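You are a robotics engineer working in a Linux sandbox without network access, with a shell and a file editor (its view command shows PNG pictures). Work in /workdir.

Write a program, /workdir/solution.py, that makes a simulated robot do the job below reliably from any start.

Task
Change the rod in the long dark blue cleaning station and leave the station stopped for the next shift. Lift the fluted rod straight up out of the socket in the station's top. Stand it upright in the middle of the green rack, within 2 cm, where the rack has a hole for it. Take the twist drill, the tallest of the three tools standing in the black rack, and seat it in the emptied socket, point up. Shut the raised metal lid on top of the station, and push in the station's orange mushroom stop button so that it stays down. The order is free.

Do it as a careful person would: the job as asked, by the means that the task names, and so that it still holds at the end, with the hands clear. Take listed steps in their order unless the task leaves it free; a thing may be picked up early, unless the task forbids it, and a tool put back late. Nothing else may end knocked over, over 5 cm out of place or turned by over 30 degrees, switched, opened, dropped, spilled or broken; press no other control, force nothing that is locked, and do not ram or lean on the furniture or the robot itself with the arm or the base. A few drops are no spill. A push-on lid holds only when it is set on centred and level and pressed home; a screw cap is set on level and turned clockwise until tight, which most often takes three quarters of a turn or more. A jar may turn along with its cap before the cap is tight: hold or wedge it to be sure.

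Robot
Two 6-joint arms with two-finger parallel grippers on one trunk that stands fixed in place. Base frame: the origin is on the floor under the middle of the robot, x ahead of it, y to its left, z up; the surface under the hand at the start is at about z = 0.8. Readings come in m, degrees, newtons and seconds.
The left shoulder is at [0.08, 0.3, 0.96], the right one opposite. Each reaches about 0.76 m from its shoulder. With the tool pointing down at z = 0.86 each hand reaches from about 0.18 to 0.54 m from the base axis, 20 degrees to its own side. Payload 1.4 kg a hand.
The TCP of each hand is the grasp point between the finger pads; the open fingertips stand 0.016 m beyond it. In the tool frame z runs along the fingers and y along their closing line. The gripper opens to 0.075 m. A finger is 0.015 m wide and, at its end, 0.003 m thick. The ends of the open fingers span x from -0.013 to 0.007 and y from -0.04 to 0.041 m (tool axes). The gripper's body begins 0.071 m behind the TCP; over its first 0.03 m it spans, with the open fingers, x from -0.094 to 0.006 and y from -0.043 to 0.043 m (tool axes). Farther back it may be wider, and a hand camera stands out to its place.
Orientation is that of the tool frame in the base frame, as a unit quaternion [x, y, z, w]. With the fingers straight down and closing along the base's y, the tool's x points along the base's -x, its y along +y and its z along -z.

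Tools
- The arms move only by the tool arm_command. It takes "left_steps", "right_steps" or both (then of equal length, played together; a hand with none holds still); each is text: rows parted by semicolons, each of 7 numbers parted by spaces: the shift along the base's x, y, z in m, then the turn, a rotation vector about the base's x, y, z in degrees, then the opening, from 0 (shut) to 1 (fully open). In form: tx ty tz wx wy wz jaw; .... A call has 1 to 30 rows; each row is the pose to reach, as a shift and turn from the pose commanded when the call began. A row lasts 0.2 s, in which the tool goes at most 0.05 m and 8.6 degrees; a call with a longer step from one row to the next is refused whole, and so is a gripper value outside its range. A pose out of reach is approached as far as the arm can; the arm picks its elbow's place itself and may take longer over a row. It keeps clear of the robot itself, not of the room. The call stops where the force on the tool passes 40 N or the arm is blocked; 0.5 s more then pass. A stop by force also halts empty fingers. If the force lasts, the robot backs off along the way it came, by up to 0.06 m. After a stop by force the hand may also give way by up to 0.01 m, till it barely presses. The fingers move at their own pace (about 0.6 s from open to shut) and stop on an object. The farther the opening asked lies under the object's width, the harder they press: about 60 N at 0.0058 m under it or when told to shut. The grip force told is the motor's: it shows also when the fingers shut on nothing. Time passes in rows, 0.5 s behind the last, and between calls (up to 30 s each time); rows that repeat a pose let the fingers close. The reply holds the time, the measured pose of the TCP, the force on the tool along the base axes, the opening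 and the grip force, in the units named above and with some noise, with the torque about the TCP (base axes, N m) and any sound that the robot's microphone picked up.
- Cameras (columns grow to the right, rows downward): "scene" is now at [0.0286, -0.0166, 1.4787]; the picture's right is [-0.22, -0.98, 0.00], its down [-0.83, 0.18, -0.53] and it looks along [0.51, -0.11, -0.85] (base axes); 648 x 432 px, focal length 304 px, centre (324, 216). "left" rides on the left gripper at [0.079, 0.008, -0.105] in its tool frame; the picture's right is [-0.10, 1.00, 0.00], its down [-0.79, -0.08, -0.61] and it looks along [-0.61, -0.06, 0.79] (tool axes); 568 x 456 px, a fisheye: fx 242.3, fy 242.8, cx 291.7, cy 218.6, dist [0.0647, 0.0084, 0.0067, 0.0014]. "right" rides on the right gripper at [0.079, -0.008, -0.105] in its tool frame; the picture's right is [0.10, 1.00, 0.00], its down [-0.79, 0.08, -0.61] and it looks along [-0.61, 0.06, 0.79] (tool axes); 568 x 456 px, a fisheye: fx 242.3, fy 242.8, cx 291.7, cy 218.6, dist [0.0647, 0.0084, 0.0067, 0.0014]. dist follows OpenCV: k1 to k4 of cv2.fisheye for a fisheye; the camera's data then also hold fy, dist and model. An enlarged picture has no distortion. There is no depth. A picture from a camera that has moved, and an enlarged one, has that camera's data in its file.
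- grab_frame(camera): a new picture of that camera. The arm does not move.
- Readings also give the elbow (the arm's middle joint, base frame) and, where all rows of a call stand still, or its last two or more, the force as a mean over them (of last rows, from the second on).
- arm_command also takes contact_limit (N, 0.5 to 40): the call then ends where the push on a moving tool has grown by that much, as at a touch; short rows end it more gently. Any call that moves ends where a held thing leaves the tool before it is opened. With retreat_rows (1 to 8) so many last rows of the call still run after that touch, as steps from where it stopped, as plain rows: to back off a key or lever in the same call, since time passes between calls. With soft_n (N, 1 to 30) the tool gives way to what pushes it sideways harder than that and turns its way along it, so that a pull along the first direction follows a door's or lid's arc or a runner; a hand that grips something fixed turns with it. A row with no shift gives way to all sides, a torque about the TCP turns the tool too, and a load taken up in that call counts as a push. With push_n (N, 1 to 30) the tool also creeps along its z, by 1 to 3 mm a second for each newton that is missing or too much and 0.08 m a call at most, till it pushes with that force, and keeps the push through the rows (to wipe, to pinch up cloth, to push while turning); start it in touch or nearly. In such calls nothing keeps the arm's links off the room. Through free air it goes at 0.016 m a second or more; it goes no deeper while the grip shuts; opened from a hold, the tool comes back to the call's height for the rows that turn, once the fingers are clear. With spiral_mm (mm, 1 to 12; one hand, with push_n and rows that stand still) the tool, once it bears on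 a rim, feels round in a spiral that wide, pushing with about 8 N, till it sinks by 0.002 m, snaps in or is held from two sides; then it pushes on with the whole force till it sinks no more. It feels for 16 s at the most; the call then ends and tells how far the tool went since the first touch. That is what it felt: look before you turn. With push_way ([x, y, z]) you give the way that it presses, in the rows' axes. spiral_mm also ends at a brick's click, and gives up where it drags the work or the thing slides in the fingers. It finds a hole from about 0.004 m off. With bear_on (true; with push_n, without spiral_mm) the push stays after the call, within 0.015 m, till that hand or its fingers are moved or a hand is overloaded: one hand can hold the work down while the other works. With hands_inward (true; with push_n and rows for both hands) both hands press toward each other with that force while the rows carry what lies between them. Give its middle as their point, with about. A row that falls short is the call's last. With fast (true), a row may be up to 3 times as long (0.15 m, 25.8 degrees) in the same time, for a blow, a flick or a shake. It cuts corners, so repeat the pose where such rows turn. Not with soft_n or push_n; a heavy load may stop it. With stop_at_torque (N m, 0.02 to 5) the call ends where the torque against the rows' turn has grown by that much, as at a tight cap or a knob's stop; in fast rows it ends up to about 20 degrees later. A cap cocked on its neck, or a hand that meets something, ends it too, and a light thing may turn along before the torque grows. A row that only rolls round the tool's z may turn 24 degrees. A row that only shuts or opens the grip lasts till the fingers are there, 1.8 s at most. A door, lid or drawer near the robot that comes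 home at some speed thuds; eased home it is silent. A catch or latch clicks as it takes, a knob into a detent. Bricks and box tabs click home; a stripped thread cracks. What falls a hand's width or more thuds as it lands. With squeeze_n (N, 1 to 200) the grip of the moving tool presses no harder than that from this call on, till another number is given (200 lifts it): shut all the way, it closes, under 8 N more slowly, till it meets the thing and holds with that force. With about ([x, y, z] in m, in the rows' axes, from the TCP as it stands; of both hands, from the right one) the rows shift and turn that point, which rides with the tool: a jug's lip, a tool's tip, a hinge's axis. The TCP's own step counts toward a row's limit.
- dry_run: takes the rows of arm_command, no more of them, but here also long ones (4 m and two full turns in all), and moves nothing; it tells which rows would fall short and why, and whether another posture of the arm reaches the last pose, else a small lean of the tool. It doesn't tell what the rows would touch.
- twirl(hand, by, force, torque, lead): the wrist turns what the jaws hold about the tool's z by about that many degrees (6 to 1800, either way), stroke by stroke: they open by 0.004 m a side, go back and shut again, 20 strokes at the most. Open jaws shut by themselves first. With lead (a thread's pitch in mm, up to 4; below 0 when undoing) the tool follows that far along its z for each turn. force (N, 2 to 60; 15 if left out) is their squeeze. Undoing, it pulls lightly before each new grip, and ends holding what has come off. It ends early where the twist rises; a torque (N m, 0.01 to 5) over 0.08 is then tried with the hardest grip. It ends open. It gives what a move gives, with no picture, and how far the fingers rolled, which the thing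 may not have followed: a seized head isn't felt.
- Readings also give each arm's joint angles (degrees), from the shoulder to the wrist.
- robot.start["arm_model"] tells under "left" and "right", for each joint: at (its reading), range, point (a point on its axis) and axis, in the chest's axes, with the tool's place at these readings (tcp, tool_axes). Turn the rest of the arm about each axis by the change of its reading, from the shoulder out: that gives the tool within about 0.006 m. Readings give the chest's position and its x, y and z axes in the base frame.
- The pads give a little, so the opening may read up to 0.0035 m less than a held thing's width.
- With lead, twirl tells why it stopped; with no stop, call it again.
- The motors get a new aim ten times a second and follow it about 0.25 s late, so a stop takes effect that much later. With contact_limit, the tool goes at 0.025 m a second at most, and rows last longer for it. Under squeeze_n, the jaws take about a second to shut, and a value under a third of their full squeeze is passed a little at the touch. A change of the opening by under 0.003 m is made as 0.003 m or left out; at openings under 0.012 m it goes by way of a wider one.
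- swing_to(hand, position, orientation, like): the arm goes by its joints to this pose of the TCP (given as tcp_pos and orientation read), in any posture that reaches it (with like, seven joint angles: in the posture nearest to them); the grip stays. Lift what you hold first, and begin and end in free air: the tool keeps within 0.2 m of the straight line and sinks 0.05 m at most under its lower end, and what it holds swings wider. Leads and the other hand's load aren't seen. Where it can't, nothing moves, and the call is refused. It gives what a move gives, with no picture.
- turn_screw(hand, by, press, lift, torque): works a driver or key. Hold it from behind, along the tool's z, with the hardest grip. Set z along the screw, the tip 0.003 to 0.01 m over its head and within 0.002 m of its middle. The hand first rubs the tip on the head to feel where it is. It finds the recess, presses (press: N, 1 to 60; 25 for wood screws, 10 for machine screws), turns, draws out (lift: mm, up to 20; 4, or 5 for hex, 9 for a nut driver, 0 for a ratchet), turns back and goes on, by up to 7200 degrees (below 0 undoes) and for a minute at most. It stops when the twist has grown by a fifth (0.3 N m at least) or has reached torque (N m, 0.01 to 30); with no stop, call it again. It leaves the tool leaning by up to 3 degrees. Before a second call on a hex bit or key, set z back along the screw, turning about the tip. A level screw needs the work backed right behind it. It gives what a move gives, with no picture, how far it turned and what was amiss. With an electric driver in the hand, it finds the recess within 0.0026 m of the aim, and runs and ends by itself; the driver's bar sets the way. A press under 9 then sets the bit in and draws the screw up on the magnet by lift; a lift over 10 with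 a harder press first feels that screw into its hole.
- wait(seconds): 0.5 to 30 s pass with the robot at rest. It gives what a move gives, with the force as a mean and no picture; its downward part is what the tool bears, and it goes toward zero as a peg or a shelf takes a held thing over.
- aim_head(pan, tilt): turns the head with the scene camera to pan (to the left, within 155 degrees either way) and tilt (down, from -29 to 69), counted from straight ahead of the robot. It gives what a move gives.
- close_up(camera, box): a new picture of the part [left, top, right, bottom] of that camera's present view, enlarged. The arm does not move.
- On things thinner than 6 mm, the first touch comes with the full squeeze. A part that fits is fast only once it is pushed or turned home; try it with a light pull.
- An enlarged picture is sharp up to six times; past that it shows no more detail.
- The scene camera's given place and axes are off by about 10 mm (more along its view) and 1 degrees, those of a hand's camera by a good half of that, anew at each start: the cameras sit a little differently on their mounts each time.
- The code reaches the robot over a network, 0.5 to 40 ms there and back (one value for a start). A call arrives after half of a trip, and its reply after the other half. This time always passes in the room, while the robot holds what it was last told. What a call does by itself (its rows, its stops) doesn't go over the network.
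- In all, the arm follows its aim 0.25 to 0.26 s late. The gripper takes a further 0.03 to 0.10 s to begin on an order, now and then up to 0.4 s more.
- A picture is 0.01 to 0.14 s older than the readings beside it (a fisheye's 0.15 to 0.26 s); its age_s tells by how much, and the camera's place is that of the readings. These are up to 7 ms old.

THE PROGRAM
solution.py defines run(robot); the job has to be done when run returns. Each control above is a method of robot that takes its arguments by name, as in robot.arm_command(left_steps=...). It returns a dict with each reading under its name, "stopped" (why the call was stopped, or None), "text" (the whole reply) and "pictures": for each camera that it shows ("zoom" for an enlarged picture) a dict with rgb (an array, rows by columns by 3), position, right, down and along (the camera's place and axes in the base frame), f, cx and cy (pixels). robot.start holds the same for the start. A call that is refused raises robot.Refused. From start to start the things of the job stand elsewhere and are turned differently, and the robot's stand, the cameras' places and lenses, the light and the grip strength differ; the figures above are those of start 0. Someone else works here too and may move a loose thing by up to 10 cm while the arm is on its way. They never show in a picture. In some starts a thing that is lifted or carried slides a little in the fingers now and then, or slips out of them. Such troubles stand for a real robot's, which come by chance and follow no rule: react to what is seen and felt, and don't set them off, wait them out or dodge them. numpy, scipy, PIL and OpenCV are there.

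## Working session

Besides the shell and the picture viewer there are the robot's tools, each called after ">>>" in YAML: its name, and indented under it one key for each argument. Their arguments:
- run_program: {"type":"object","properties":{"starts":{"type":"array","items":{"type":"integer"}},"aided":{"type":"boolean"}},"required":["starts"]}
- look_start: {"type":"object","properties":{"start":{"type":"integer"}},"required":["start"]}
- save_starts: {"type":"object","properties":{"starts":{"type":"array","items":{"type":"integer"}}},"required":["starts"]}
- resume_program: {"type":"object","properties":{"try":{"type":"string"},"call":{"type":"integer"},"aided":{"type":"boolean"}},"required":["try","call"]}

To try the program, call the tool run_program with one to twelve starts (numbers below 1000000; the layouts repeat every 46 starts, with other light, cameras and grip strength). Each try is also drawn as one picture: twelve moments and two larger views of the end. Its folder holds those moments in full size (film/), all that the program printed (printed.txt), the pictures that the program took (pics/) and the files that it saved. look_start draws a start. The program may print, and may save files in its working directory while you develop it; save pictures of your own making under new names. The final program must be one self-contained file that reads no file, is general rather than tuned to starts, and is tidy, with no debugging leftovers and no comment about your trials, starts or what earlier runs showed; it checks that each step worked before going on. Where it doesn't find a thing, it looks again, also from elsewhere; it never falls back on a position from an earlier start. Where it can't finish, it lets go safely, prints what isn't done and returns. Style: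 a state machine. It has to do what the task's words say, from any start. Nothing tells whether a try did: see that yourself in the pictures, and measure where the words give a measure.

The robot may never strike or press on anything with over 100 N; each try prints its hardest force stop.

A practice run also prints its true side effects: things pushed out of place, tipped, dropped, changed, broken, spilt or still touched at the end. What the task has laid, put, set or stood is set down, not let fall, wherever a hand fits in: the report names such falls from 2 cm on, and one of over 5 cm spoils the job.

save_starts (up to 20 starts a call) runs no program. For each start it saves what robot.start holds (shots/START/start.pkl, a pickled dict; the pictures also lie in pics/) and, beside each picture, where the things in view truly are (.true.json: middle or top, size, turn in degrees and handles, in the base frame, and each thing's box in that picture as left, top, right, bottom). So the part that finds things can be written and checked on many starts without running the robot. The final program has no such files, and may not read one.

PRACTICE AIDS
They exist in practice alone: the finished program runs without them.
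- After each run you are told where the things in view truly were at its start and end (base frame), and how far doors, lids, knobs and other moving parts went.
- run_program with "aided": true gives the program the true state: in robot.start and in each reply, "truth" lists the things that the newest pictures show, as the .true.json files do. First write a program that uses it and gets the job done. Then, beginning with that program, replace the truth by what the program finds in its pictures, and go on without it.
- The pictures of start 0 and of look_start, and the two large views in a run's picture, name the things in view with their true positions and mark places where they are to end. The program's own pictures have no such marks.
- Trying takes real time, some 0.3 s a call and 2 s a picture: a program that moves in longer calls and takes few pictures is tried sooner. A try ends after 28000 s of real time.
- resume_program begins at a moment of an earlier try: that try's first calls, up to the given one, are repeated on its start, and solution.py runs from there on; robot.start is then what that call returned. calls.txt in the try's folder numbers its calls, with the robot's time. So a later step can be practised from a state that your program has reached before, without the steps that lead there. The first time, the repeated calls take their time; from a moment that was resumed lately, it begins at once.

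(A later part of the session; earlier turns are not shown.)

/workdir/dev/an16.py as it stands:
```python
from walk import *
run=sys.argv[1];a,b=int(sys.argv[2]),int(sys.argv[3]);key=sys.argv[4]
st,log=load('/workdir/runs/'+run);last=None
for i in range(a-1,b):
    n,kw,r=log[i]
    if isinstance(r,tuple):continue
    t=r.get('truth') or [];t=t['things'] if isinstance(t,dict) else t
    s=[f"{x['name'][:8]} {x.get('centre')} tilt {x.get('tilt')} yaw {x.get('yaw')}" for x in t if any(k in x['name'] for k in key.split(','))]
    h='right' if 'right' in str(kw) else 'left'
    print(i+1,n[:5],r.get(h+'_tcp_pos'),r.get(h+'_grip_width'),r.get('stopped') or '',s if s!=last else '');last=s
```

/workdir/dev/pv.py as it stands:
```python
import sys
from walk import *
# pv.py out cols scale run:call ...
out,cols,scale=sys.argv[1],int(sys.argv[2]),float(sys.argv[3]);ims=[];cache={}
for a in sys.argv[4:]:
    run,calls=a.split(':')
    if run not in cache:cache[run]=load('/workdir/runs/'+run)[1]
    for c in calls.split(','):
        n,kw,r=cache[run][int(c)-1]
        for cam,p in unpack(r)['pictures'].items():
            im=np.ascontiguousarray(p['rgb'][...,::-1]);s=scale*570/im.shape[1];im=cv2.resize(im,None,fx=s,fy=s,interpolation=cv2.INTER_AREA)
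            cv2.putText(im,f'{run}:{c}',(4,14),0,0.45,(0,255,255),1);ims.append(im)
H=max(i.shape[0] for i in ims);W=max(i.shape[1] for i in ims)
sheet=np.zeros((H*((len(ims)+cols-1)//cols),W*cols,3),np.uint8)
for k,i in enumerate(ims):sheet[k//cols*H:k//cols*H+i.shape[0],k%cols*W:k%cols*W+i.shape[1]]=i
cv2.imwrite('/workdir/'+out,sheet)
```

View /workdir/pics/m2.png

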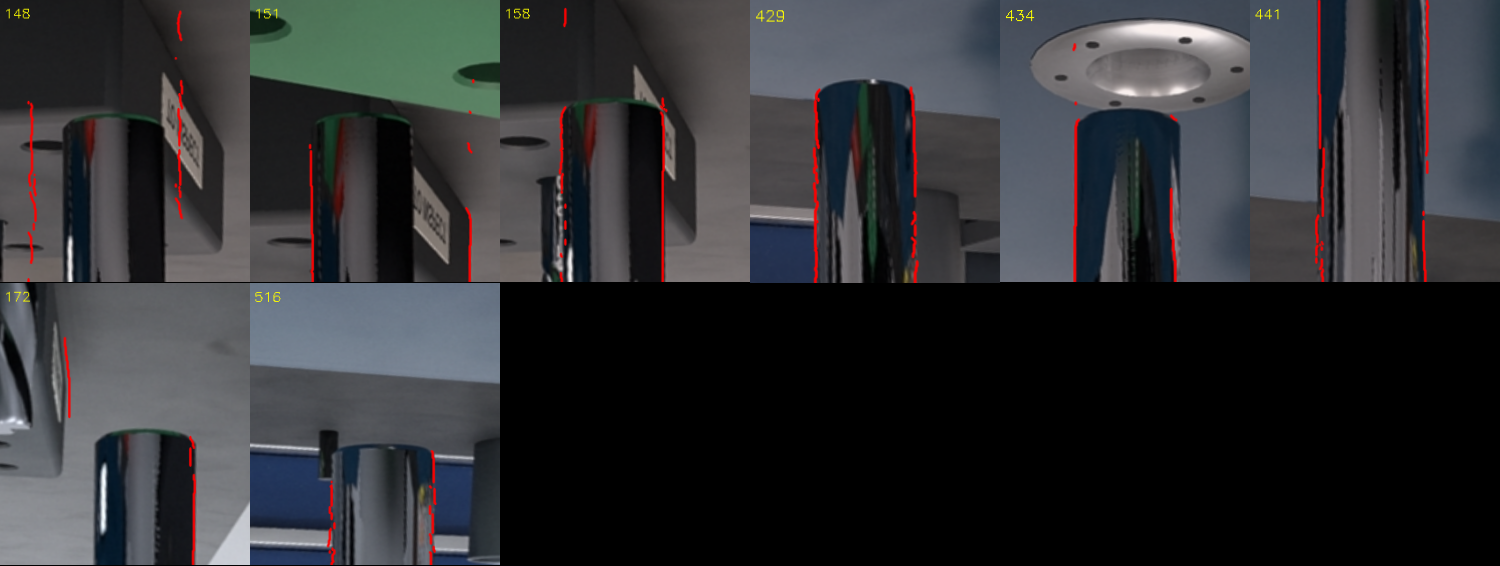

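View /workdir/pics/m.png

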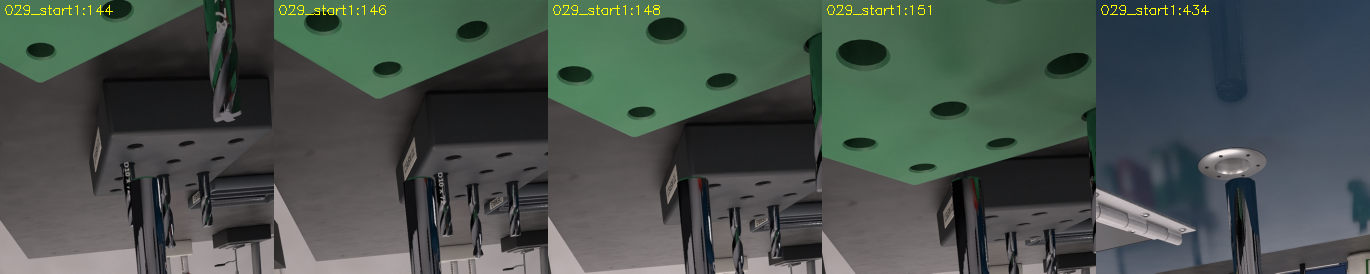

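```bash
cd /workdir/dev; grep -E 'DBG (fetch|stands)' ../runs/029_start4/dbg.txt | sed -n '22,27p' | cut -c1-160; python3 an16.py 029_start4 283 293 fluted,carbide\ drill | cut -c1-170; python3 an16.py 029_start1 346 352 carbide\ drill| cut -c1-170; python3 an16.py 029_start1 380 388 carbide\ drill| cut -c1-170; python3 pv.py pics/m.png 4 0.6 029_start4:104,238,282,314 029_start1:344,376 029_start0:270,461; grep -h stands ../runs/02[4-9]*/dbg.txt | sed 's/.*stands \[//; s/\].*//' | awk '{m=$1<$2?$1:$2; print int(m*10)}' | sort -n | uniq -c
```

```text
242 DBG fetch 10.5 left False [0.406 0.254 0.883] [-47.   0.  -4.] [ 0.94 -0.    0.34] 0.036 [-20.   1. 136.   6. -37. -39.]
245 DBG fetch 10.5 left False [0.412 0.244 0.883] [47.  0. 30.] [-0.94  0.   -0.34] 0.036 [-19.  -1. 140.  -2. -27. -26.]
274 DBG fetch 19.0 left True [ 0.363 -0.085  0.817] [54.  0. 39.] [-0.91  0.   -0.42] 0.036 [-39.  52.  76.  49.  25. -99.]
279 DBG fetch 19.0 left True [ 0.363 -0.09   0.817] [54.  0. 39.] [-0.91  0.   -0.42] 0.036 [ -39.   51.   76.   48.   25. -101.]
282 DBG fetch 19.0 left True [ 0.361 -0.092  0.817] [54.  0. 39.] [-0.91  0.   -0.42] 0.036 [ -40.   51.   76.   48.   25. -101.]
306 DBG fetch 17.1 left True [ 0.33  -0.074  0.817] [54.  0. 39.] [-0.91  0.   -0.42] 0.036 [ -41.   42.   94.   37.   24. -107.]
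283 arm_c [0.3577, -0.0802, 0.8528] 0.0363  ['fluted b [0.349, -0.095, 0.805] tilt 90 yaw -30.0', 'carbide  [0.371, 0.081, 0.852] tilt 0 yaw 141.0']
284 arm_c [0.3572, -0.0815, 0.8534] 0.0363  
285 arm_c [0.3564, -0.0817, 0.8314] 0.0363  
286 arm_c [0.3592, -0.0812, 0.8202] 0.0363  
287 arm_c [0.361, -0.0845, 0.813] 0.0  ['fluted b [0.344, -0.096, 0.805] tilt 90 yaw -27.0', 'carbide  [0.371, 0.081, 0.852] tilt 0 yaw 141.0']
288 arm_c [0.3659, -0.0903, 0.8138] 0.036  ['fluted b [0.318, -0.085, 0.805] tilt 90 yaw 156.0', 'carbide  [0.37, 0.083, 0.852] tilt 0 yaw 141.0']
289 arm_c [0.3589, -0.0845, 0.8229] 0.036  ['fluted b [0.318, -0.085, 0.805] tilt 90 yaw 156.0', 'carbide  [0.37, 0.084, 0.852] tilt 0 yaw 141.0']
290 arm_c [0.358, -0.0835, 0.8361] 0.036  
291 arm_c [0.3587, -0.0835, 0.8512] 0.036  
292 arm_c [0.3586, -0.0835, 0.8661] 0.036  
293 arm_c [0.2736, 0.1322, 1.0206] 0.036  
346 arm_c [0.2832, -0.0433, 0.8586] 0.036  ['carbide  [0.278, -0.054, 0.805] tilt 90 yaw -31.0']
347 arm_c [0.2851, -0.0424, 0.838] 0.036  
348 arm_c [0.2837, -0.0434, 0.838] 0.0355  
349 arm_c [0.2813, -0.0431, 0.8353] 0.0272 stopped in row 1 (left hand): the force on the tool passed its limit at 40 N (the readings are from after the stop); the comman
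350 arm_c [0.2797, -0.0421, 0.8357] 0.0362  
351 arm_c [0.284, -0.0458, 0.8524] 0.0362  
352 arm_c [0.2846, -0.0457, 0.8663] 0.0362  
380 arm_c [0.2861, -0.0437, 0.842] 0.036  ['carbide  [0.278, -0.054, 0.805] tilt 90 yaw -31.0']
381 arm_c [0.2823, -0.0421, 0.8393] 0.036  
382 arm_c [0.283, -0.0425, 0.8346] 0.0357  
383 arm_c [0.2891, -0.0445, 0.8192] 0.0  ['carbide  [0.272, -0.051, 0.805] tilt 90 yaw 149.0']
384 arm_c [0.2859, -0.0428, 0.8183] 0.036  ['carbide  [0.214, -0.03, 0.805] tilt 90 yaw -18.0']
385 arm_c [0.2865, -0.0426, 0.8376] 0.036  
386 arm_c [0.2868, -0.0403, 0.8552] 0.036  
387 arm_c [0.2849, -0.0385, 0.8711] 0.036  
388 arm_c [0.2831, -0.0368, 0.8879] 0.036  
     29 0
    108 1
     41 2
     13 3
     11 4
      1 6
      2 7
     28 8
     18 9
```

View /workdir/pics/m.png

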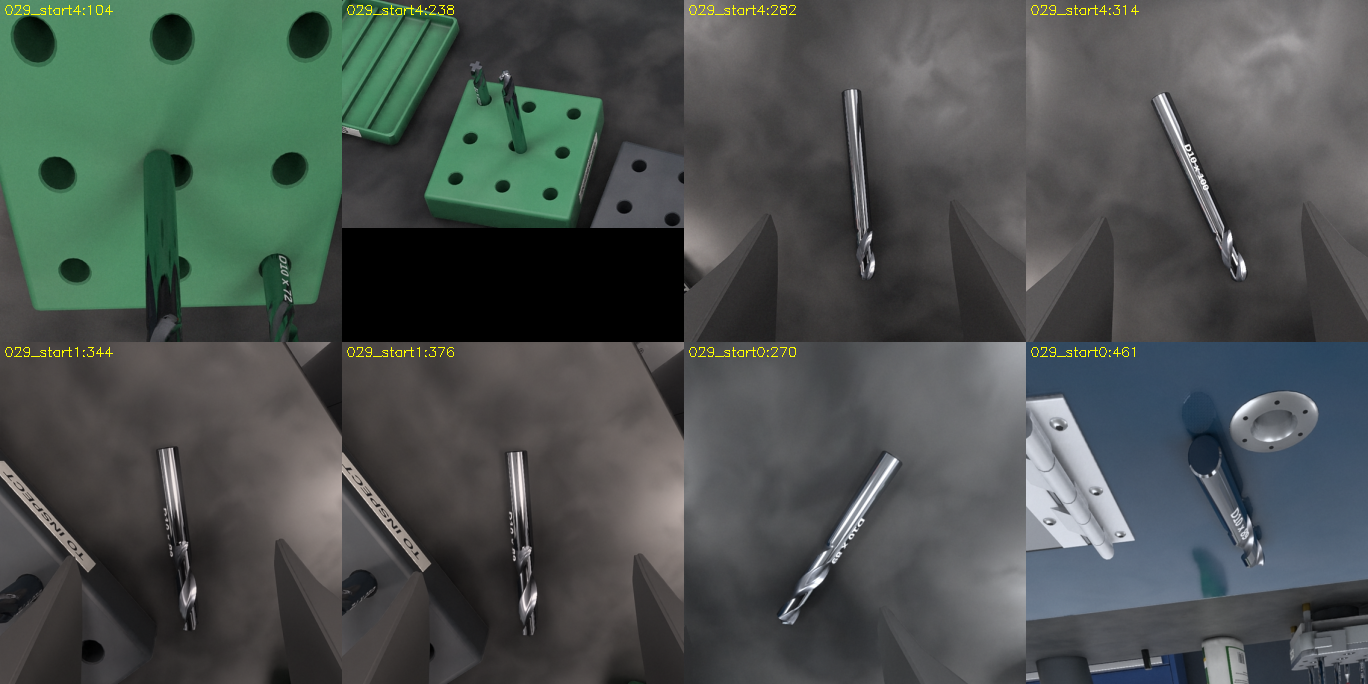

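```bash
cd /workdir; ls; ls src dev runs | head -120; wc -l src/*.py
```

```text
__pycache__
dev
kin.py
kin2.py
mont.py
old
pics
runs
shots
solution.py
src
start0
tab.py
tab2.py
dev:
__pycache__
an1.py
an10.py
an11.py
an12.py
an13.py
an14.py
an15.py
an16.py
an17.py
an18.py
an19.py
an2.py
an20.py
an21.py
an3.py
an4.py
an5.py
an6.py
an7.py
an8.py
an9.py
b1.py
b2.py
b3.py
b4.py
b5.py
b6.py
base.py
ed.py
feas.py
feet.pkl
feet.py
fit1.py
foot2.py
foot3.py
foot4.py
harness.py
hk.py
inject.py
inject_drop.py
moves.pkl
pv.py
rep.py
show.sh
slides.py
slips.py
stops.py
tips.pkl
tips.py
tips2.py
tools.pkl
tools.py
tools2.py
tools3.py
vis.py
walk.py
wrapper.py

runs:
004_start0
005_start1
006_start13
006_start2
006_start34
006_start6
007_start1
008_start1
009_start1
009_start2
010_start13
010_start6
011_start6
012_start12
012_start8
013_start12
013_start8
014_start0
014_start12
014_start20
014_start22
014_start25
014_start7
015_start1
015_start8
016_start1
016_start8
017_start1
017_start8
018_start1
018_start12
018_start2
018_start8
019_start1
019_start12
019_start2
019_start25
019_start27
019_start5
020_start1
021_start1
022_start1
023_start2
023_start25
023_start27
023_start28
023_start29
023_start3
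024_start2
025_start10
025_start11
025_start2
025_start3
025_start4
025_start9
026_start11
026_start14
026_start15
026_start16
  212 src/p1_core.py
  497 src/p2_vision.py
  246 src/p3_arm.py
  141 src/p4_plan.py
  703 src/p5_job.py
 1799 total
```

```bash
cd /workdir; cat src/p1_core.py src/p2_vision.py
```

```text
"""Changes the rod in the cleaning station, shuts its lid and presses its stop button."""
import collections
import contextlib
import copy
import dataclasses
import itertools

import cv2
import numpy as np
from scipy import ndimage
from scipy.optimize import least_squares, lsq_linear
from scipy.spatial.transform import Rotation

UP = np.array([0.0, 0.0, 1.0])
TABLE = 0.8

# The arm: shoulder, link lengths, joint ranges, stiffness (N m / rad) and friction as an angle,
# which at the shoulder grows with each metre of reach.
SHOULDER = np.array([0.06, 0.3, 0.96])
SHOULDER_OUT, UPPER_ARM, WRIST = 0.02, 0.264, 0.0738
FOREARM = np.array([-0.06, 0.0, 0.245])
HAND = np.array([0.044, 0.0, 0.1665])
JOINT_LOW = np.radians([-148, -88, 25, -88, -88, -118])
JOINT_HIGH = np.radians([148, 118, 175, 88, 88, 118])
STIFFNESS = np.array([80.0, 80.0, 80.0, 10.0, 10.0, 10.0])
FRICTION = np.radians([0.2, 0.0, 0.5, 0.5, 0.2, 0.25])
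FRICTION_BY_REACH = np.radians([0.0, 1.4, 0.0, 0.0, 0.0, 0.0])
FULL_OPENING = 0.075

# The way from which each joint comes to a fine position, and how far it draws back to do so.
APPROACH = np.array([1, 1, -1, 1, 1, 1])
RUN_UP = np.radians([0.6, 0.0, 0.7, 0.7, 0.7, 0.7])


class Trouble(Exception):
    """A step did not work out."""


def unit(v):
    return v / np.linalg.norm(v, axis=-1, keepdims=True)


def turn(rotvec):
    return Rotation.from_rotvec(rotvec).as_matrix()


def rotvec(matrix):
    return Rotation.from_matrix(matrix).as_rotvec()


def spin(axis, angle):
    """The rotation about the x, y or z axis (0, 1, 2)."""
    i, j = (axis + 1) % 3, (axis + 2) % 3
    matrix = np.eye(3)
    matrix[i, i] = matrix[j, j] = np.cos(angle)
    matrix[j, i] = np.sin(angle)
    matrix[i, j] = -matrix[j, i]
    return matrix


def align(a, b):
    """The shortest rotation that takes direction a to direction b."""
    axis = np.cross(a, b)
    size = np.linalg.norm(axis)
    return turn(axis * np.arctan2(size, a @ b) / max(size, 1e-12))


def facing(heading, pitch):
    """Tool axes for fingers that point along a heading, pitched below level (degrees)."""
    return spin(2, np.radians(heading)) @ spin(1, np.radians(90 + pitch))


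def level(heading):
    return np.array([np.cos(np.radians(heading)), np.sin(np.radians(heading)), 0.0])


class Frame:
    """The place and axes of a thing."""

    def __init__(self, origin, axes=None):
        self.origin = np.array(origin, float)
        self.axes = np.eye(3) if axes is None else axes

    def __call__(self, local):
        return self.origin + np.asarray(local, float) @ self.axes.T

    def __mul__(self, other):
        return Frame(self(other.origin), self.axes @ other.axes)

    def local(self, points):
        return (np.asarray(points, float) - self.origin) @ self.axes

    def inverse(self):
        return Frame(self.local(np.zeros(3)), self.axes.T)

    def moved(self, change):
        """This frame shifted and turned along its own axes."""
        return self * Frame(change[:3], turn(change[3:]))

    def shifted(self, shift):
        return Frame(self.origin + shift, self.axes)

    @property
    def up(self):
        return self.axes[:, 2]


def bearing(side, point):
    """The heading from a shoulder to a point."""
    return np.degrees(np.arctan2(point[1] - SHOULDER[1] * side, point[0] - SHOULDER[0]))


def chain(side, q):
    """The tool's frame, and each joint's place and axis at these joint angles."""
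    base = spin(2, q[0])
    first = SHOULDER * [1, side, 1]
    shoulder = first + base[:, 0] * SHOULDER_OUT
    elbow = shoulder + (base @ spin(1, q[1]))[:, 2] * UPPER_ARM
    wrist = elbow + base @ spin(1, q[1] + q[2]) @ FOREARM
    link = base @ spin(1, q[1] + q[2] + q[3])
    hand = wrist + link[:, 2] * WRIST
    axes = link @ spin(0, q[4]) @ spin(2, q[5])
    places = np.array([first, shoulder, elbow, wrist, hand, hand])
    hinges = np.array([UP, base[:, 1], base[:, 1], base[:, 1], link[:, 0], axes[:, 2]])
    return Frame(hand + axes @ HAND, axes), places, hinges


def jacobian(side, q, point):
    _, places, hinges = chain(side, q)
    return np.vstack([np.cross(hinges, point - places).T, hinges.T])


def solve(side, tool):
    """The joint angles that come nearest to a tool pose, and how much farther the arm could stretch."""
    hand = tool(-HAND) - SHOULDER * [1, side, 1]
    swivel = np.arctan2(hand[1], hand[0])
    local = spin(2, -swivel) @ tool.axes
    pitch = (np.arctan2(local[0, 2], local[2, 2]) + np.pi / 2) % (2 * np.pi) - np.pi / 2
    out = np.hypot(hand[0], hand[1]) - SHOULDER_OUT - WRIST * np.sin(pitch)
    rise = hand[2] - WRIST * np.cos(pitch)
    fore, crank = np.linalg.norm(FOREARM), np.arctan2(FOREARM[0], FOREARM[2])
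    longest = np.linalg.norm(UPPER_ARM * UP + spin(1, JOINT_LOW[2]) @ FOREARM)
    span = min(np.hypot(out, rise), longest)
    bend = np.arccos(max((span ** 2 - UPPER_ARM ** 2 - fore ** 2) / (2 * UPPER_ARM * fore), -1))
    lean = np.arctan2(out, rise) - np.arctan2(fore * np.sin(bend), UPPER_ARM + fore * np.cos(bend))
    q = [swivel, lean, bend - crank, pitch - lean - bend + crank,
         -np.arcsin(local[1, 2]), np.arctan2(local[1, 0], local[1, 1])]
    return np.array(q), longest - np.hypot(out, rise)


class View:
    """A picture with the place and the lens of the camera that took it."""

    def __init__(self, picture):
        self.rgb = picture['rgb'].astype(np.float32)
        axes = np.array([picture['right'], picture['down'], picture['along']]).T
        self.camera = Frame(picture['position'], Rotation.from_matrix(axes).as_matrix())
        self.focal = np.array([picture['f'], picture.get('fy', picture['f'])])
        self.centre = np.array([picture['cx'], picture['cy']]) - 0.5
        self.bulge = np.array(picture['dist']) if picture.get('model') == 'fisheye' else None
        self.size = np.array(self.rgb.shape[1::-1])

    def bent(self, angle):
        return angle * np.polyval(np.r_[self.bulge[::-1], 1.0], angle ** 2)

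    def project(self, points):
        local = self.camera.local(points)
        if self.bulge is None:
            return local[..., :2] / np.maximum(local[..., 2:], 1e-6) * self.focal + self.centre
        off = np.linalg.norm(local[..., :2], axis=-1, keepdims=True) + 1e-12
        angle = np.minimum(np.arctan2(off, local[..., 2:]), 1.5)
        return local[..., :2] * self.bent(angle) / off * self.focal + self.centre

    def rays(self, pixels):
        flat = (np.asarray(pixels, float) - self.centre) / self.focal
        off = np.linalg.norm(flat, axis=-1, keepdims=True) + 1e-12
        if self.bulge is None:
            angle = np.arctan(off)
        else:
            table = np.linspace(0, 1.5, 600)
            angle = np.interp(off, self.bent(table), table)
        return np.concatenate([flat / off * np.sin(angle), np.cos(angle)], -1) @ self.camera.axes.T

    def meet(self, pixels, frame):
        """Where the rays of these pixels meet a frame's x-y plane, in that frame."""
        rays, eye = self.rays(pixels) @ frame.axes, frame.local(self.camera.origin)
        return eye - rays * eye[2] / rays[..., 2:]

    def carried(self, motion):
        """The same picture, with the camera's place moved."""
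        other = copy.copy(self)
        other.camera = motion * self.camera
        return other

    def box(self, points, least):
        """A square of the picture round these points, at least so many pixels wide."""
        pixels = self.project(points).reshape(-1, 2)
        low, high = np.clip(pixels.min(0), 0, self.size), np.clip(pixels.max(0), 0, self.size)
        half = np.minimum(max(least, (high - low).max()), self.size) / 2
        middle = np.clip((low + high) / 2, half, self.size - half)
        return [int(v) for v in np.r_[middle - half, middle + half]]

    def shows(self, pixels, border=2):
        inside = ((pixels > border) & (pixels < self.size - 1 - border)).all(-1)
        if self.bulge is not None:
            inside &= np.linalg.norm((pixels - self.centre) / self.focal, axis=-1) < 1.15
        return inside

    def sample(self, pixels):
        pixels = pixels.astype(np.float32)
        return cv2.remap(self.rgb, pixels[..., 0], pixels[..., 1], cv2.INTER_LINEAR,
                         borderMode=cv2.BORDER_REPLICATE)
# The racks: spacing of the holes, their bore and chamfer, and the height of the top.
PITCH, BORE, CHAMFER, RACK_TOP = 0.038, 0.0055, 0.0008, TABLE + 0.034

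# The station: height of its top, the ring round the socket, the stop button with its disc, and the
# socket's place as seen from that button along the station's own axes.
STATION_TOP = TABLE + 0.0745
RING_RADIUS, RING_WALL = 0.01255, 0.0004
DISC_RADIUS, CAP_RADIUS, CAP_HEIGHT, CAP_TRAVEL = 0.036, 0.0213, 0.03, 0.006
BUTTON_TO_SOCKET = np.array([0.046, 0.398, 0.0])

ROD_RADIUS, ROD_CHAMFER = 0.005, 0.0005
GRAZING = 0.09
FINGERTIPS = np.array([[0.004, -0.039, 0.016], [0.004, 0.039, 0.016]])

# Colour blends that tell a thing from its surroundings.
BRIGHT = np.array([0.33, 0.34, 0.33])
GREY_ON_BLUE = np.array([1.0, 0.0, -0.75])
YELLOW = np.array([0.3, 0.7, -1.0])
ORANGE = np.array([1.0, -1.0, 0.0])

# How far a frame may be off along and about its own axes.
LOOSE = np.array([0.03, 0.03, 0.03, 0.1, 0.1, 0.3])
FROM_HEAD = np.array([0.1, 0.1, 0.01, 0.01, 0.01, 0.3])
TIGHT = np.array([0.002, 0.004, 0.002, 0.02, 0.004, 0.02])


def circle(count):
    angles = np.arange(count) * 2 * np.pi / count
    return np.stack([np.cos(angles), np.sin(angles), np.zeros(count)], 1)


def overhead(view, frame, half, cell):
    """The picture laid onto a frame's x-y plane: colours, what the picture covers, and local places."""
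    along = [np.arange(-h, h + cell / 2, cell) for h in np.broadcast_to(half, 2)]
    local = np.stack(np.meshgrid(*along, [0.0], indexing='ij'), -1)[:, :, 0]
    pixels = view.project(frame(local))
    return view.sample(pixels), view.shows(pixels), local


def mean_under(image, mask):
    return cv2.filter2D(image.astype(np.float32), -1, (mask / mask.sum()).astype(np.float32))


def peaks(score, apart, least):
    """Indices of the local maxima of a score, the best first."""
    found = np.argwhere((score == ndimage.maximum_filter(score, apart)) & (score > least))
    return found[np.argsort(-score[tuple(found.T)])]


def settle(frame, misses, spread, scale, guess=None):
    """The frame near this one that makes misses(frame) small; spread is how far it may be off."""
    hop = frame.inverse() * (guess or frame)
    fit = least_squares(lambda x: np.r_[misses(frame.moved(x * spread)), x * scale],
                        np.r_[hop.origin, rotvec(hop.axes)] / spread, loss='soft_l1', f_scale=scale, max_nfev=40)
    return frame.moved(fit.x * spread)


def outward(view, frame, points, tangents):
    """Pixels of the points of an anticlockwise outline, and its outward normals there."""
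    pixels = view.project(frame(points))
    along = unit(view.project(frame(points + 1e-4 * tangents)) - pixels)
    return pixels, along[..., ::-1] * [-1, 1]


def edge_offsets(view, pixels, normals, reach, contrast):
    """How far along each normal the strongest edge lies, in pixels, and its strength; zero for none."""
    offsets = np.arange(-reach - 3, reach + 3.1, 0.5)
    across = pixels[:, None] + normals[:, None] * offsets[:, None]
    strip = np.mean([view.sample(across + k * normals[:, None, ::-1] * [-1, 1]) for k in (-1, 0, 1)], 0)
    strength = contrast(2 * ndimage.gaussian_filter1d(strip, 2.0, axis=1, order=1)[:, 6:-6])
    top = strength.argmax(1)
    inner = np.clip(top, 1, strength.shape[1] - 2)
    before, peak, after = (strength[np.arange(len(top)), inner + k] for k in (-1, 0, 1))
    shift = 0.5 * (after - before) / np.maximum(2 * peak - before - after, 1e-6)
    return offsets[inner + 6] + np.clip(shift, -1, 1) * 0.5, peak * (top == inner)


def fit_outline(view, frame, outline, contrast, reach, spread):
    """Fits a thing to its outline in a picture. Gives its frame, and which points of the outline were seen.

    outline(eye) gives points and tangents in the thing's frame; contrast rates a colour change outward.
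    The search goes by reach across, up and along the line of sight.
    """
    points, tangents = outline(frame.local(view.camera.origin))
    pixels, normals = outward(view, frame, points, tangents)
    way = frame(points.mean(0)) - view.camera.origin
    sight, across = unit(way), unit(np.cross(frame.up, way))
    pixel = np.linalg.norm(way) / view.focal[0]
    blur = max(1.2, max(reach[:2]) / pixel / 20)
    steps = np.array([1, 1, 1.5 * view.focal[0] / np.ptp(pixels, axis=0).max()]) * pixel * blur
    counts = (np.array(reach) / steps).astype(int)
    shifts = np.stack(np.meshgrid(*[np.arange(-n, n + 1) for n in counts]), -1).reshape(-1, 3) * steps
    shifts = shifts @ [across, np.cross(sight, across), sight]
    smooth = copy.copy(view)
    smooth.rgb = cv2.GaussianBlur(view.rgb, (0, 0), blur)
    scores = []
    for some in np.array_split(shifts, len(shifts) // 2000 + 1):
        trial = view.project(frame(points) + some[:, None])
        change = smooth.sample(trial + normals * blur) - smooth.sample(trial - normals * blur)
        scores.append(np.sqrt(np.maximum(contrast(change), 0) * view.shows(trial)).mean(1))
    fitted = frame.shifted(shifts[np.argmax(np.concatenate(scores))])
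    for window in (2 * blur + 2, 3, 2.5):
        points, tangents = outline(fitted.local(view.camera.origin))
        pixels, normals = outward(view, fitted, points, tangents)
        offset, strength = edge_offsets(view, pixels, normals, window, contrast)
        seen = view.shows(pixels) & (strength > max(1.0, 0.15 * np.percentile(strength, 80)))
        found = pixels + normals * offset[:, None]

        def misses(trial):
            return np.sum((view.project(trial(points)) - found) * normals, 1) * seen

        fitted = settle(frame, misses, spread, 0.4, fitted)
    return fitted, seen & (np.abs(misses(fitted)) < 0.8)


def brighter(change):
    return change @ BRIGHT


def fit_disc(view, near, radius, contrast, reach, spread):
    """Fits a thin disc, which cannot be seen to turn about its axis. Gives its frame and the share of its rim seen."""
    def outline(eye):
        spokes = circle(72)
        return spokes * radius - RING_WALL * np.outer(spokes @ eye > 0, UP), np.cross(UP, spokes)

    frame, seen = fit_outline(view, near, outline, contrast, reach, np.r_[spread[:5], 1e-4])
    print('DBG round', radius, round(seen.mean(), 2), np.round(1000 * near.local(frame.origin), 1))
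    return frame, seen.mean()


def first_edges(pictures, plain):
    """Rows and columns of the edges, common to most pictures, that the rows meet after so many cells of plain ground."""
    change = ndimage.gaussian_filter(pictures, (0, 4, 2.5, 0), order=(0, 0, 1, 0))
    strength = np.median(np.linalg.norm(change, axis=-1), 0)
    earlier = np.roll(ndimage.maximum_filter1d(strength, plain), plain // 2 + 8, axis=1)
    return np.nonzero((strength == ndimage.maximum_filter1d(strength, 9))
                      & (strength > 1.2) & (earlier < np.maximum(1.2, strength / 4)))
< truncated lines 350-440 >
...e) & (np.abs(whole).max(1) <= 3)
                cells = terms @ np.linalg.lstsq(terms[hit], whole[hit], rcond=None)[0]
            worth = hit * (1 - 2 * np.linalg.norm(cells - whole, axis=1))
            for start in itertools.product(range(1 - columns, 1), range(1 - rows, 1)):
                index = whole - start
                inside = hit & (index >= 0).all(1) & (index <= last).all(1)
                if worth[inside].sum() > best[0] and (np.ptp(index[inside], axis=0) == last).all():
                    best = (worth[inside].sum(), np.flatnonzero(inside), index[inside] - last / 2)
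    return best[1:]


class Rack:
    """A block with a grid of holes. Its frame lies in the middle of its top; tools maps holes to heights."""

    depth, rim, opening = 0.026, BORE, 0.03

    def __init__(self, name, rows, green):
        self.name, self.rows, self.green = name, rows, green
        self.holes = np.array([[i - 1, j - (rows - 1) / 2, 0] for i in range(3) for j in range(rows)]) * PITCH
        self.high = np.array([3, rows]) * PITCH / 2 + 0.001
        self.low = -self.high
        self.frame, self.tools, self.overview = None, {}, None

    def find(self, view, near, half, slack, spread):
        """The rack's frame if the picture shows it within half of the frame near, else None."""
        spots, colours = dark_spots(view, near, half)
        spots = spots[(greenness(colours) > 0.1) == self.green]
        used, cells = match_grid(spots, 3, self.rows, slack)
        if len(used) < self.rows + 3:
            return None
        model, places = np.c_[cells * PITCH, np.zeros(len(cells))], spots[used]
        product = (model - model.mean(0)).T @ (places - places.mean(0))
        angle = np.arctan2(product[0, 1] - product[1, 0], product[0, 0] + product[1, 1])
        frame = Frame(near(places.mean(0) - spin(2, angle) @ model.mean(0)), near.axes @ spin(2, angle))
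        pixels = view.project(near(places))
        frame = settle(frame, lambda f: (view.project(f(model)) - pixels).ravel(), spread, 1.0)
        if np.median(np.linalg.norm(view.meet(pixels, frame) - model, axis=1)) > 0.002:
            return None
        alike = np.pi / 2 if self.rows == 3 else np.pi
        return frame * Frame(np.zeros(3), spin(2, -alike * np.round(angle / alike)))

    def outline(self, eye):
        """The edge of each hole's dark part: its bore, or its rim where that hides the chamfer."""
        spokes = circle(16)
        hidden = ((eye - self.holes) @ spokes.T > eye[2])[..., None]
        points = self.holes[:, None] + spokes * BORE + CHAMFER * np.where(hidden, spokes, -UP)
        return points.reshape(-1, 3), np.tile(np.cross(UP, spokes), (len(self.holes), 1))

    def refine(self, view, near, reach, spread, whole=False):
        """The frame fitted to the holes in the picture, or None if they don't bear it out, or the whole of it if asked."""
        frame, seen = fit_outline(view, near, self.outline, brighter, reach, spread)
        counts = seen.reshape(-1, 16).sum(1) * (unit(near.local(view.camera.origin) - self.holes)[:, 2] > GRAZING)
        print('DBG holes', counts, np.round(1000 * near.local(frame.origin), 1))
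        grid = counts.reshape(3, -1)
        if whole and min(*grid[[0, -1]].max(1), *grid[:, [0, -1]].max(0)) < 6:
            return None
        return frame if np.maximum(counts - 6, 0).sum() >= 20 else None

    @staticmethod
    def hides_top(view, frame, hole):
        """Whether something hides the rack's plain top right behind a hole."""
        way = unit((frame.local(view.camera.origin) - hole) * [1, 1, 0])
        patch = np.linspace(0.0085, 0.014, 8)[:, None, None] * way + np.outer(np.arange(-3, 4), np.cross(UP, way)) / 1000
        behind, before = (np.log(view.sample(view.project(frame(hole + k * patch))) @ BRIGHT + 15) for k in (-1, 1))
        return np.abs(behind - np.median(before)).mean() > 0.18 or not view.shows(view.project(frame(hole)))

    def measure_tools(self, views):
        """Tells the height of what stands in each hole from pictures taken from different sides.

        A tool breaks up the plain ground over its hole in each of them, and ends in a tip that glints.
        """
        heights, offsets = np.arange(0.014, 0.085, 0.001), np.linspace(-0.0065, 0.0065, 27)
        self.tools = {}
        for index, hole in enumerate(self.holes):
            if not all(self.hides_top(view, frame, hole) for view, frame in views):
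                continue
            busy, glint = [], []
            for view, frame in views:
                aside = unit(np.cross(UP, frame.local(view.camera.origin) - hole))
                pixels = view.project(frame(hole + heights[:, None, None] * UP + offsets[:, None] * aside))
                shade = ndimage.gaussian_filter(np.log(view.sample(pixels) @ BRIGHT + 15), 0.7)
                core = ndimage.uniform_filter1d(shade[:, 8:-8].mean(1), 5)
                shown = view.shows(pixels).all(1)
                busy.append(np.where(shown, np.ptp(shade, axis=1), np.inf))
                glint.append(np.where(shown, core - np.roll(core, 11), np.inf))
            filled = np.cumsum(np.where(np.min(busy, 0) > 0.2, 1, -2)).argmax()
            if filled > 18:
                self.tools[index] = heights[18 + np.min(glint, 0)[18:filled + 1].argmax()] + 0.003


class Socket:
    """The socket in the station's top, known by the steel ring round it. Its frame has the station's axes."""

    name, depth, rim, opening = 'socket', 0.0185, RING_RADIUS, 0.04
    holes, low, high = np.zeros((1, 3)), np.array([-0.087, -0.46]), np.array([0.2, 0.45])

    def __init__(self):
        self.frame, self.tools = None, {}

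    @staticmethod
    def fit(view, near, reach, spread):
        def contrast(change):
            return -change @ GREY_ON_BLUE + 0.3 * np.linalg.norm(change, axis=-1)

        return fit_disc(view, near, RING_RADIUS, contrast, reach, spread)

    def refine(self, view, near, reach, spread):
        """The frame fitted to the ring in the picture, or None if it doesn't bear it out."""
        frame, share = self.fit(view, near, reach, spread)
        return frame if share > 0.5 and unit(near.local(view.camera.origin))[2] > GRAZING else None

    def find(self, view, near, half, spread):
        """The ring's frame within half of the frame near, or None."""
        cell = 0.001
        colour, seen, local = overhead(view, near, half + 0.02, cell)
        across, down = np.mgrid[-20:21, -20:21] * cell
        radius, angle = np.hypot(across, down) / RING_RADIUS, np.arctan2(down, across)
        grey, steps = colour @ GREY_ON_BLUE, []
        for k in range(8):
            sector = np.cos(angle - k * np.pi / 4) > 0.9
            steps.append(mean_under(grey, sector & (abs(radius - 0.75) < 0.13))
                         - mean_under(grey, sector & (abs(radius - 1.35) < 0.2)))
        score = np.sort(steps, 0)[1:4].mean(0) * seen
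        fits = [self.fit(view, Frame(near(local[tuple(index)]), near.axes), (0.002, 0.002, 0.05), spread)
                for index in peaks(score, 15, 5)[:3]]
        frame, share = max(fits, key=lambda fit: fit[1], default=(None, 0))
        return frame if share > 0.6 else None


def yellowish(colour):
    red, green, blue = np.moveaxis(colour, -1, 0)
    return (blue < 0.8 * green) & (green > 0.75 * red) & (red > 0.8 * green) & (green > 90)


def find_button(view, near, half, spread):
    """The frame of the yellow disc under the orange stop button within half of the frame near, or None."""
    cell = 0.003
    colour, seen, local = overhead(view, near, np.add(half, 0.06), cell)
    red, green, blue = np.moveaxis(colour, -1, 0)
    radius = np.hypot(*np.mgrid[-29:30, -29:30]) * cell

    def share(mask, low, high):
        ring = (radius >= low) & (radius < high)
        return mean_under(mask & seen, ring) / np.maximum(mean_under(seen, ring), 0.5)

    score = (share(yellowish(colour), 0.02, 0.035) * share(blue > 1.1 * red, 0.042, 0.052)
             * (share((red > 1.2 * green) & (red > 1.4 * blue) & (red > 110), 0, 0.085) > 0.02))
    for index in peaks(score, 15, 0.15)[:2]:
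        frame, share = fit_disc(view, Frame(near(local[tuple(index)]), near.axes), DISC_RADIUS,
                                lambda change: -change @ YELLOW, (0.012, 0.012, 0.08), spread)
        if share > 0.45:
            return frame
    return None


def cap_height(view, disc):
    """How high the top of the orange cap stands over its disc, from the cap's far outline."""
    rim = circle(48) * CAP_RADIUS
    rim = rim[rim @ unit(disc.local(view.camera.origin) * [1, 1, 0]) < -0.5 * CAP_RADIUS]
    heights = np.arange(0.012, 0.036, 0.0002)
    orange = view.sample(view.project(disc(rim + heights[:, None, None] * UP))) @ ORANGE
    return heights[np.argmin(ndimage.gaussian_filter1d(orange.mean(1), 2, order=1))]


def station_turn(view, button):
    """The station's turn about the vertical, from the front edge of its blue body."""
    near = Frame(button + [-0.05, 0.3, 0])
    colour, seen, local = overhead(view, near, (0.2, 0.3), 0.004)
    blue = (colour[..., 2] > 1.45 * colour[..., 0] + 4) & (colour[..., 2] > colour[..., 1]) & seen
    blue = ndimage.binary_opening(blue, np.ones((3, 3)))
    front = local[blue.argmax(0), np.arange(blue.shape[1])][blue.any(0)]
    if len(front) < 40:
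        return 0.0
    gap = len(front) // 2
    steps = front[gap:] - front[:-gap]
    return -np.median(np.arctan2(steps[:, 0], steps[:, 1]))


def find_fingertips(shade, middle):
    """Pixels of the open fingertips left and right of a column, where shade is 1 for the ground; or None."""
    labels, _ = ndimage.label(ndimage.binary_opening(shade < 0.65, np.ones((3, 3))))
    lower = labels[len(labels) // 2:]
    sizes = np.bincount(lower.ravel(), minlength=labels.max() + 1)
    rows, columns = np.nonzero((labels > 0) & (sizes[labels] > 500))
    tips = []
    for side in (columns < middle, columns > middle):
        if not side.any():
            return None
        tips.append([columns[side & (rows <= rows[side].min() + 3)].mean(), rows[side].min()])
    return np.array(tips)


class Scan:
    """Enlarged pictures of the bench from the head, laid side by side onto the table's plane."""

    cell = 0.00125

    def __init__(self, views, frame, half):
        total, cover = 0.0, 1e-6
        for view in views:
            colour, seen, local = overhead(view, frame, half, self.cell)
            total, cover = total + np.log(colour + 15) * seen[..., None], cover + seen[..., None]
        self.shade = ndimage.gaussian_filter(total / cover, (0.8, 0.8, 0))
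        self.frame, self.places, self.eye = frame, frame(local), views[0].camera.origin

    def novelty(self, before):
        """From 0 to 1, how plainly each place shows a thing that an earlier scan did not."""
        def spread(shade, size):
            return ndimage.minimum_filter(shade, (size, size, 1)), ndimage.maximum_filter(shade, (size, size, 1))

        shade = self.shade - np.median(self.shade - before.shade, (0, 1))
        (low, high), (dark, bright) = spread(before.shade, 3), spread(shade, 9)
        change = np.maximum(low - shade, shade - high).max(-1)
        return np.clip(np.minimum(change / 0.12, (bright - dark).max(-1) / 0.25) - 1, 0, 1)

    def new_bars(self, before):
        """The ends of the long things that an earlier scan did not show, the plainest first."""
        novelty = self.novelty(before)
        labels, _ = ndimage.label(ndimage.gaussian_filter(novelty, 3) > 0.12)
        sizes = np.bincount(labels.ravel(), novelty.ravel() * (labels.ravel() > 0))
        bars = []
        for label in np.argsort(-sizes)[:4]:
            points = self.places[(labels == label) & (novelty > 0.3)]
            if sizes[label] > 50:
                middle = points.mean(0)
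                way = np.linalg.svd(points - middle, full_matrices=False)[2][0]
                bars.append(middle + np.outer(np.percentile((points - middle) @ way, [0.5, 99.5]), way))
        return [ends for ends in bars if 0.04 < np.linalg.norm(ends[1] - ends[0]) < 0.17]

    def room(self, front):
        """How far each place lies from all that is not bare table, which reaches no farther than x = front."""
        slope = np.hypot(*(ndimage.gaussian_filter(self.shade, (1.5, 1.5, 0), order=order)
                           for order in ((1, 0, 0), (0, 1, 0)))).max(-1)
        edges = ndimage.binary_dilation(slope > 0.045, iterations=4, border_value=1)
        labels, _ = ndimage.label(~edges & (self.places[..., 0] < front))
        return ndimage.distance_transform_edt(labels == 1 + np.bincount(labels.ravel())[1:].argmax()) * self.cell


def fit_bar(view, ends, reach):
    """Fits a lying rod to a picture, within reach of where its ends are thought to be.

    Gives how plainly it shows, its ends, and how much more fluted its second half is than its first.
    """
    cell, middle, length = 0.0005, ends.mean(0), np.linalg.norm(ends[1] - ends[0])
    way, sight = (ends[1] - ends[0]) / length, unit(middle - view.camera.origin)
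    normal = unit(sight - (sight @ way) * way)
    shown = int((length + ROD_RADIUS * abs(sight @ way) / (sight @ normal)) / cell)
    along, across = (np.arange(-half, half, cell) for half in (shown * cell / 2 + reach + 0.012, reach + 0.012))
    off = np.hypot(np.maximum(np.abs(along)[:, None], 0), across) / reach
    fits = []
    for angle in np.radians(np.arange(-6, 6.1, 1.5)):
        lengthwise = turn(angle * normal) @ way
        plane = middle + along[:, None, None] * lengthwise + across[:, None] * np.cross(normal, lengthwise)
        shade = np.log(view.sample(view.project(plane)) + 15)
        streaks = np.linalg.norm(ndimage.gaussian_filter(shade, (2, 1, 0), order=(0, 1, 0)), axis=-1)
        streaks = ndimage.uniform_filter1d(np.sqrt(streaks), 21, axis=1)
        band = streaks - 0.5 * np.maximum(np.roll(streaks, 21, 1), np.roll(streaks, -21, 1))
        beyond = ndimage.uniform_filter1d(streaks, 16, axis=0)
        score = (ndimage.uniform_filter1d(band, shown, axis=0)
                 - 0.15 * sum(np.roll(beyond, side * (shown // 2 + 10), 0) for side in (-1, 1)))
        score = (score - 0.03 * off ** 2) * (off < 1)
        row, column = np.unravel_index(score.argmax(), score.shape)
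        core = shade[row - shown * 4 // 10:row + shown * 4 // 10, column - 7:column + 8]
        ripple = np.linalg.norm(ndimage.gaussian_filter(core, (1.5, 0.7, 0), order=(1, 0, 0)), axis=-1).mean(1)
        first, _, second = (np.median(part) for part in np.array_split(ripple, 3))
        found = plane[row, column] + np.outer([-0.5, 0.5], lengthwise) * length
        scale = (middle - view.camera.origin)[2] / (plane[row, column] - view.camera.origin)[2]
        fits.append((score[row, column], found + (scale - 1) * (plane[row, column] - view.camera.origin),
                     np.log(second / first)))
    return max(fits, key=lambda fit: fit[0])
```

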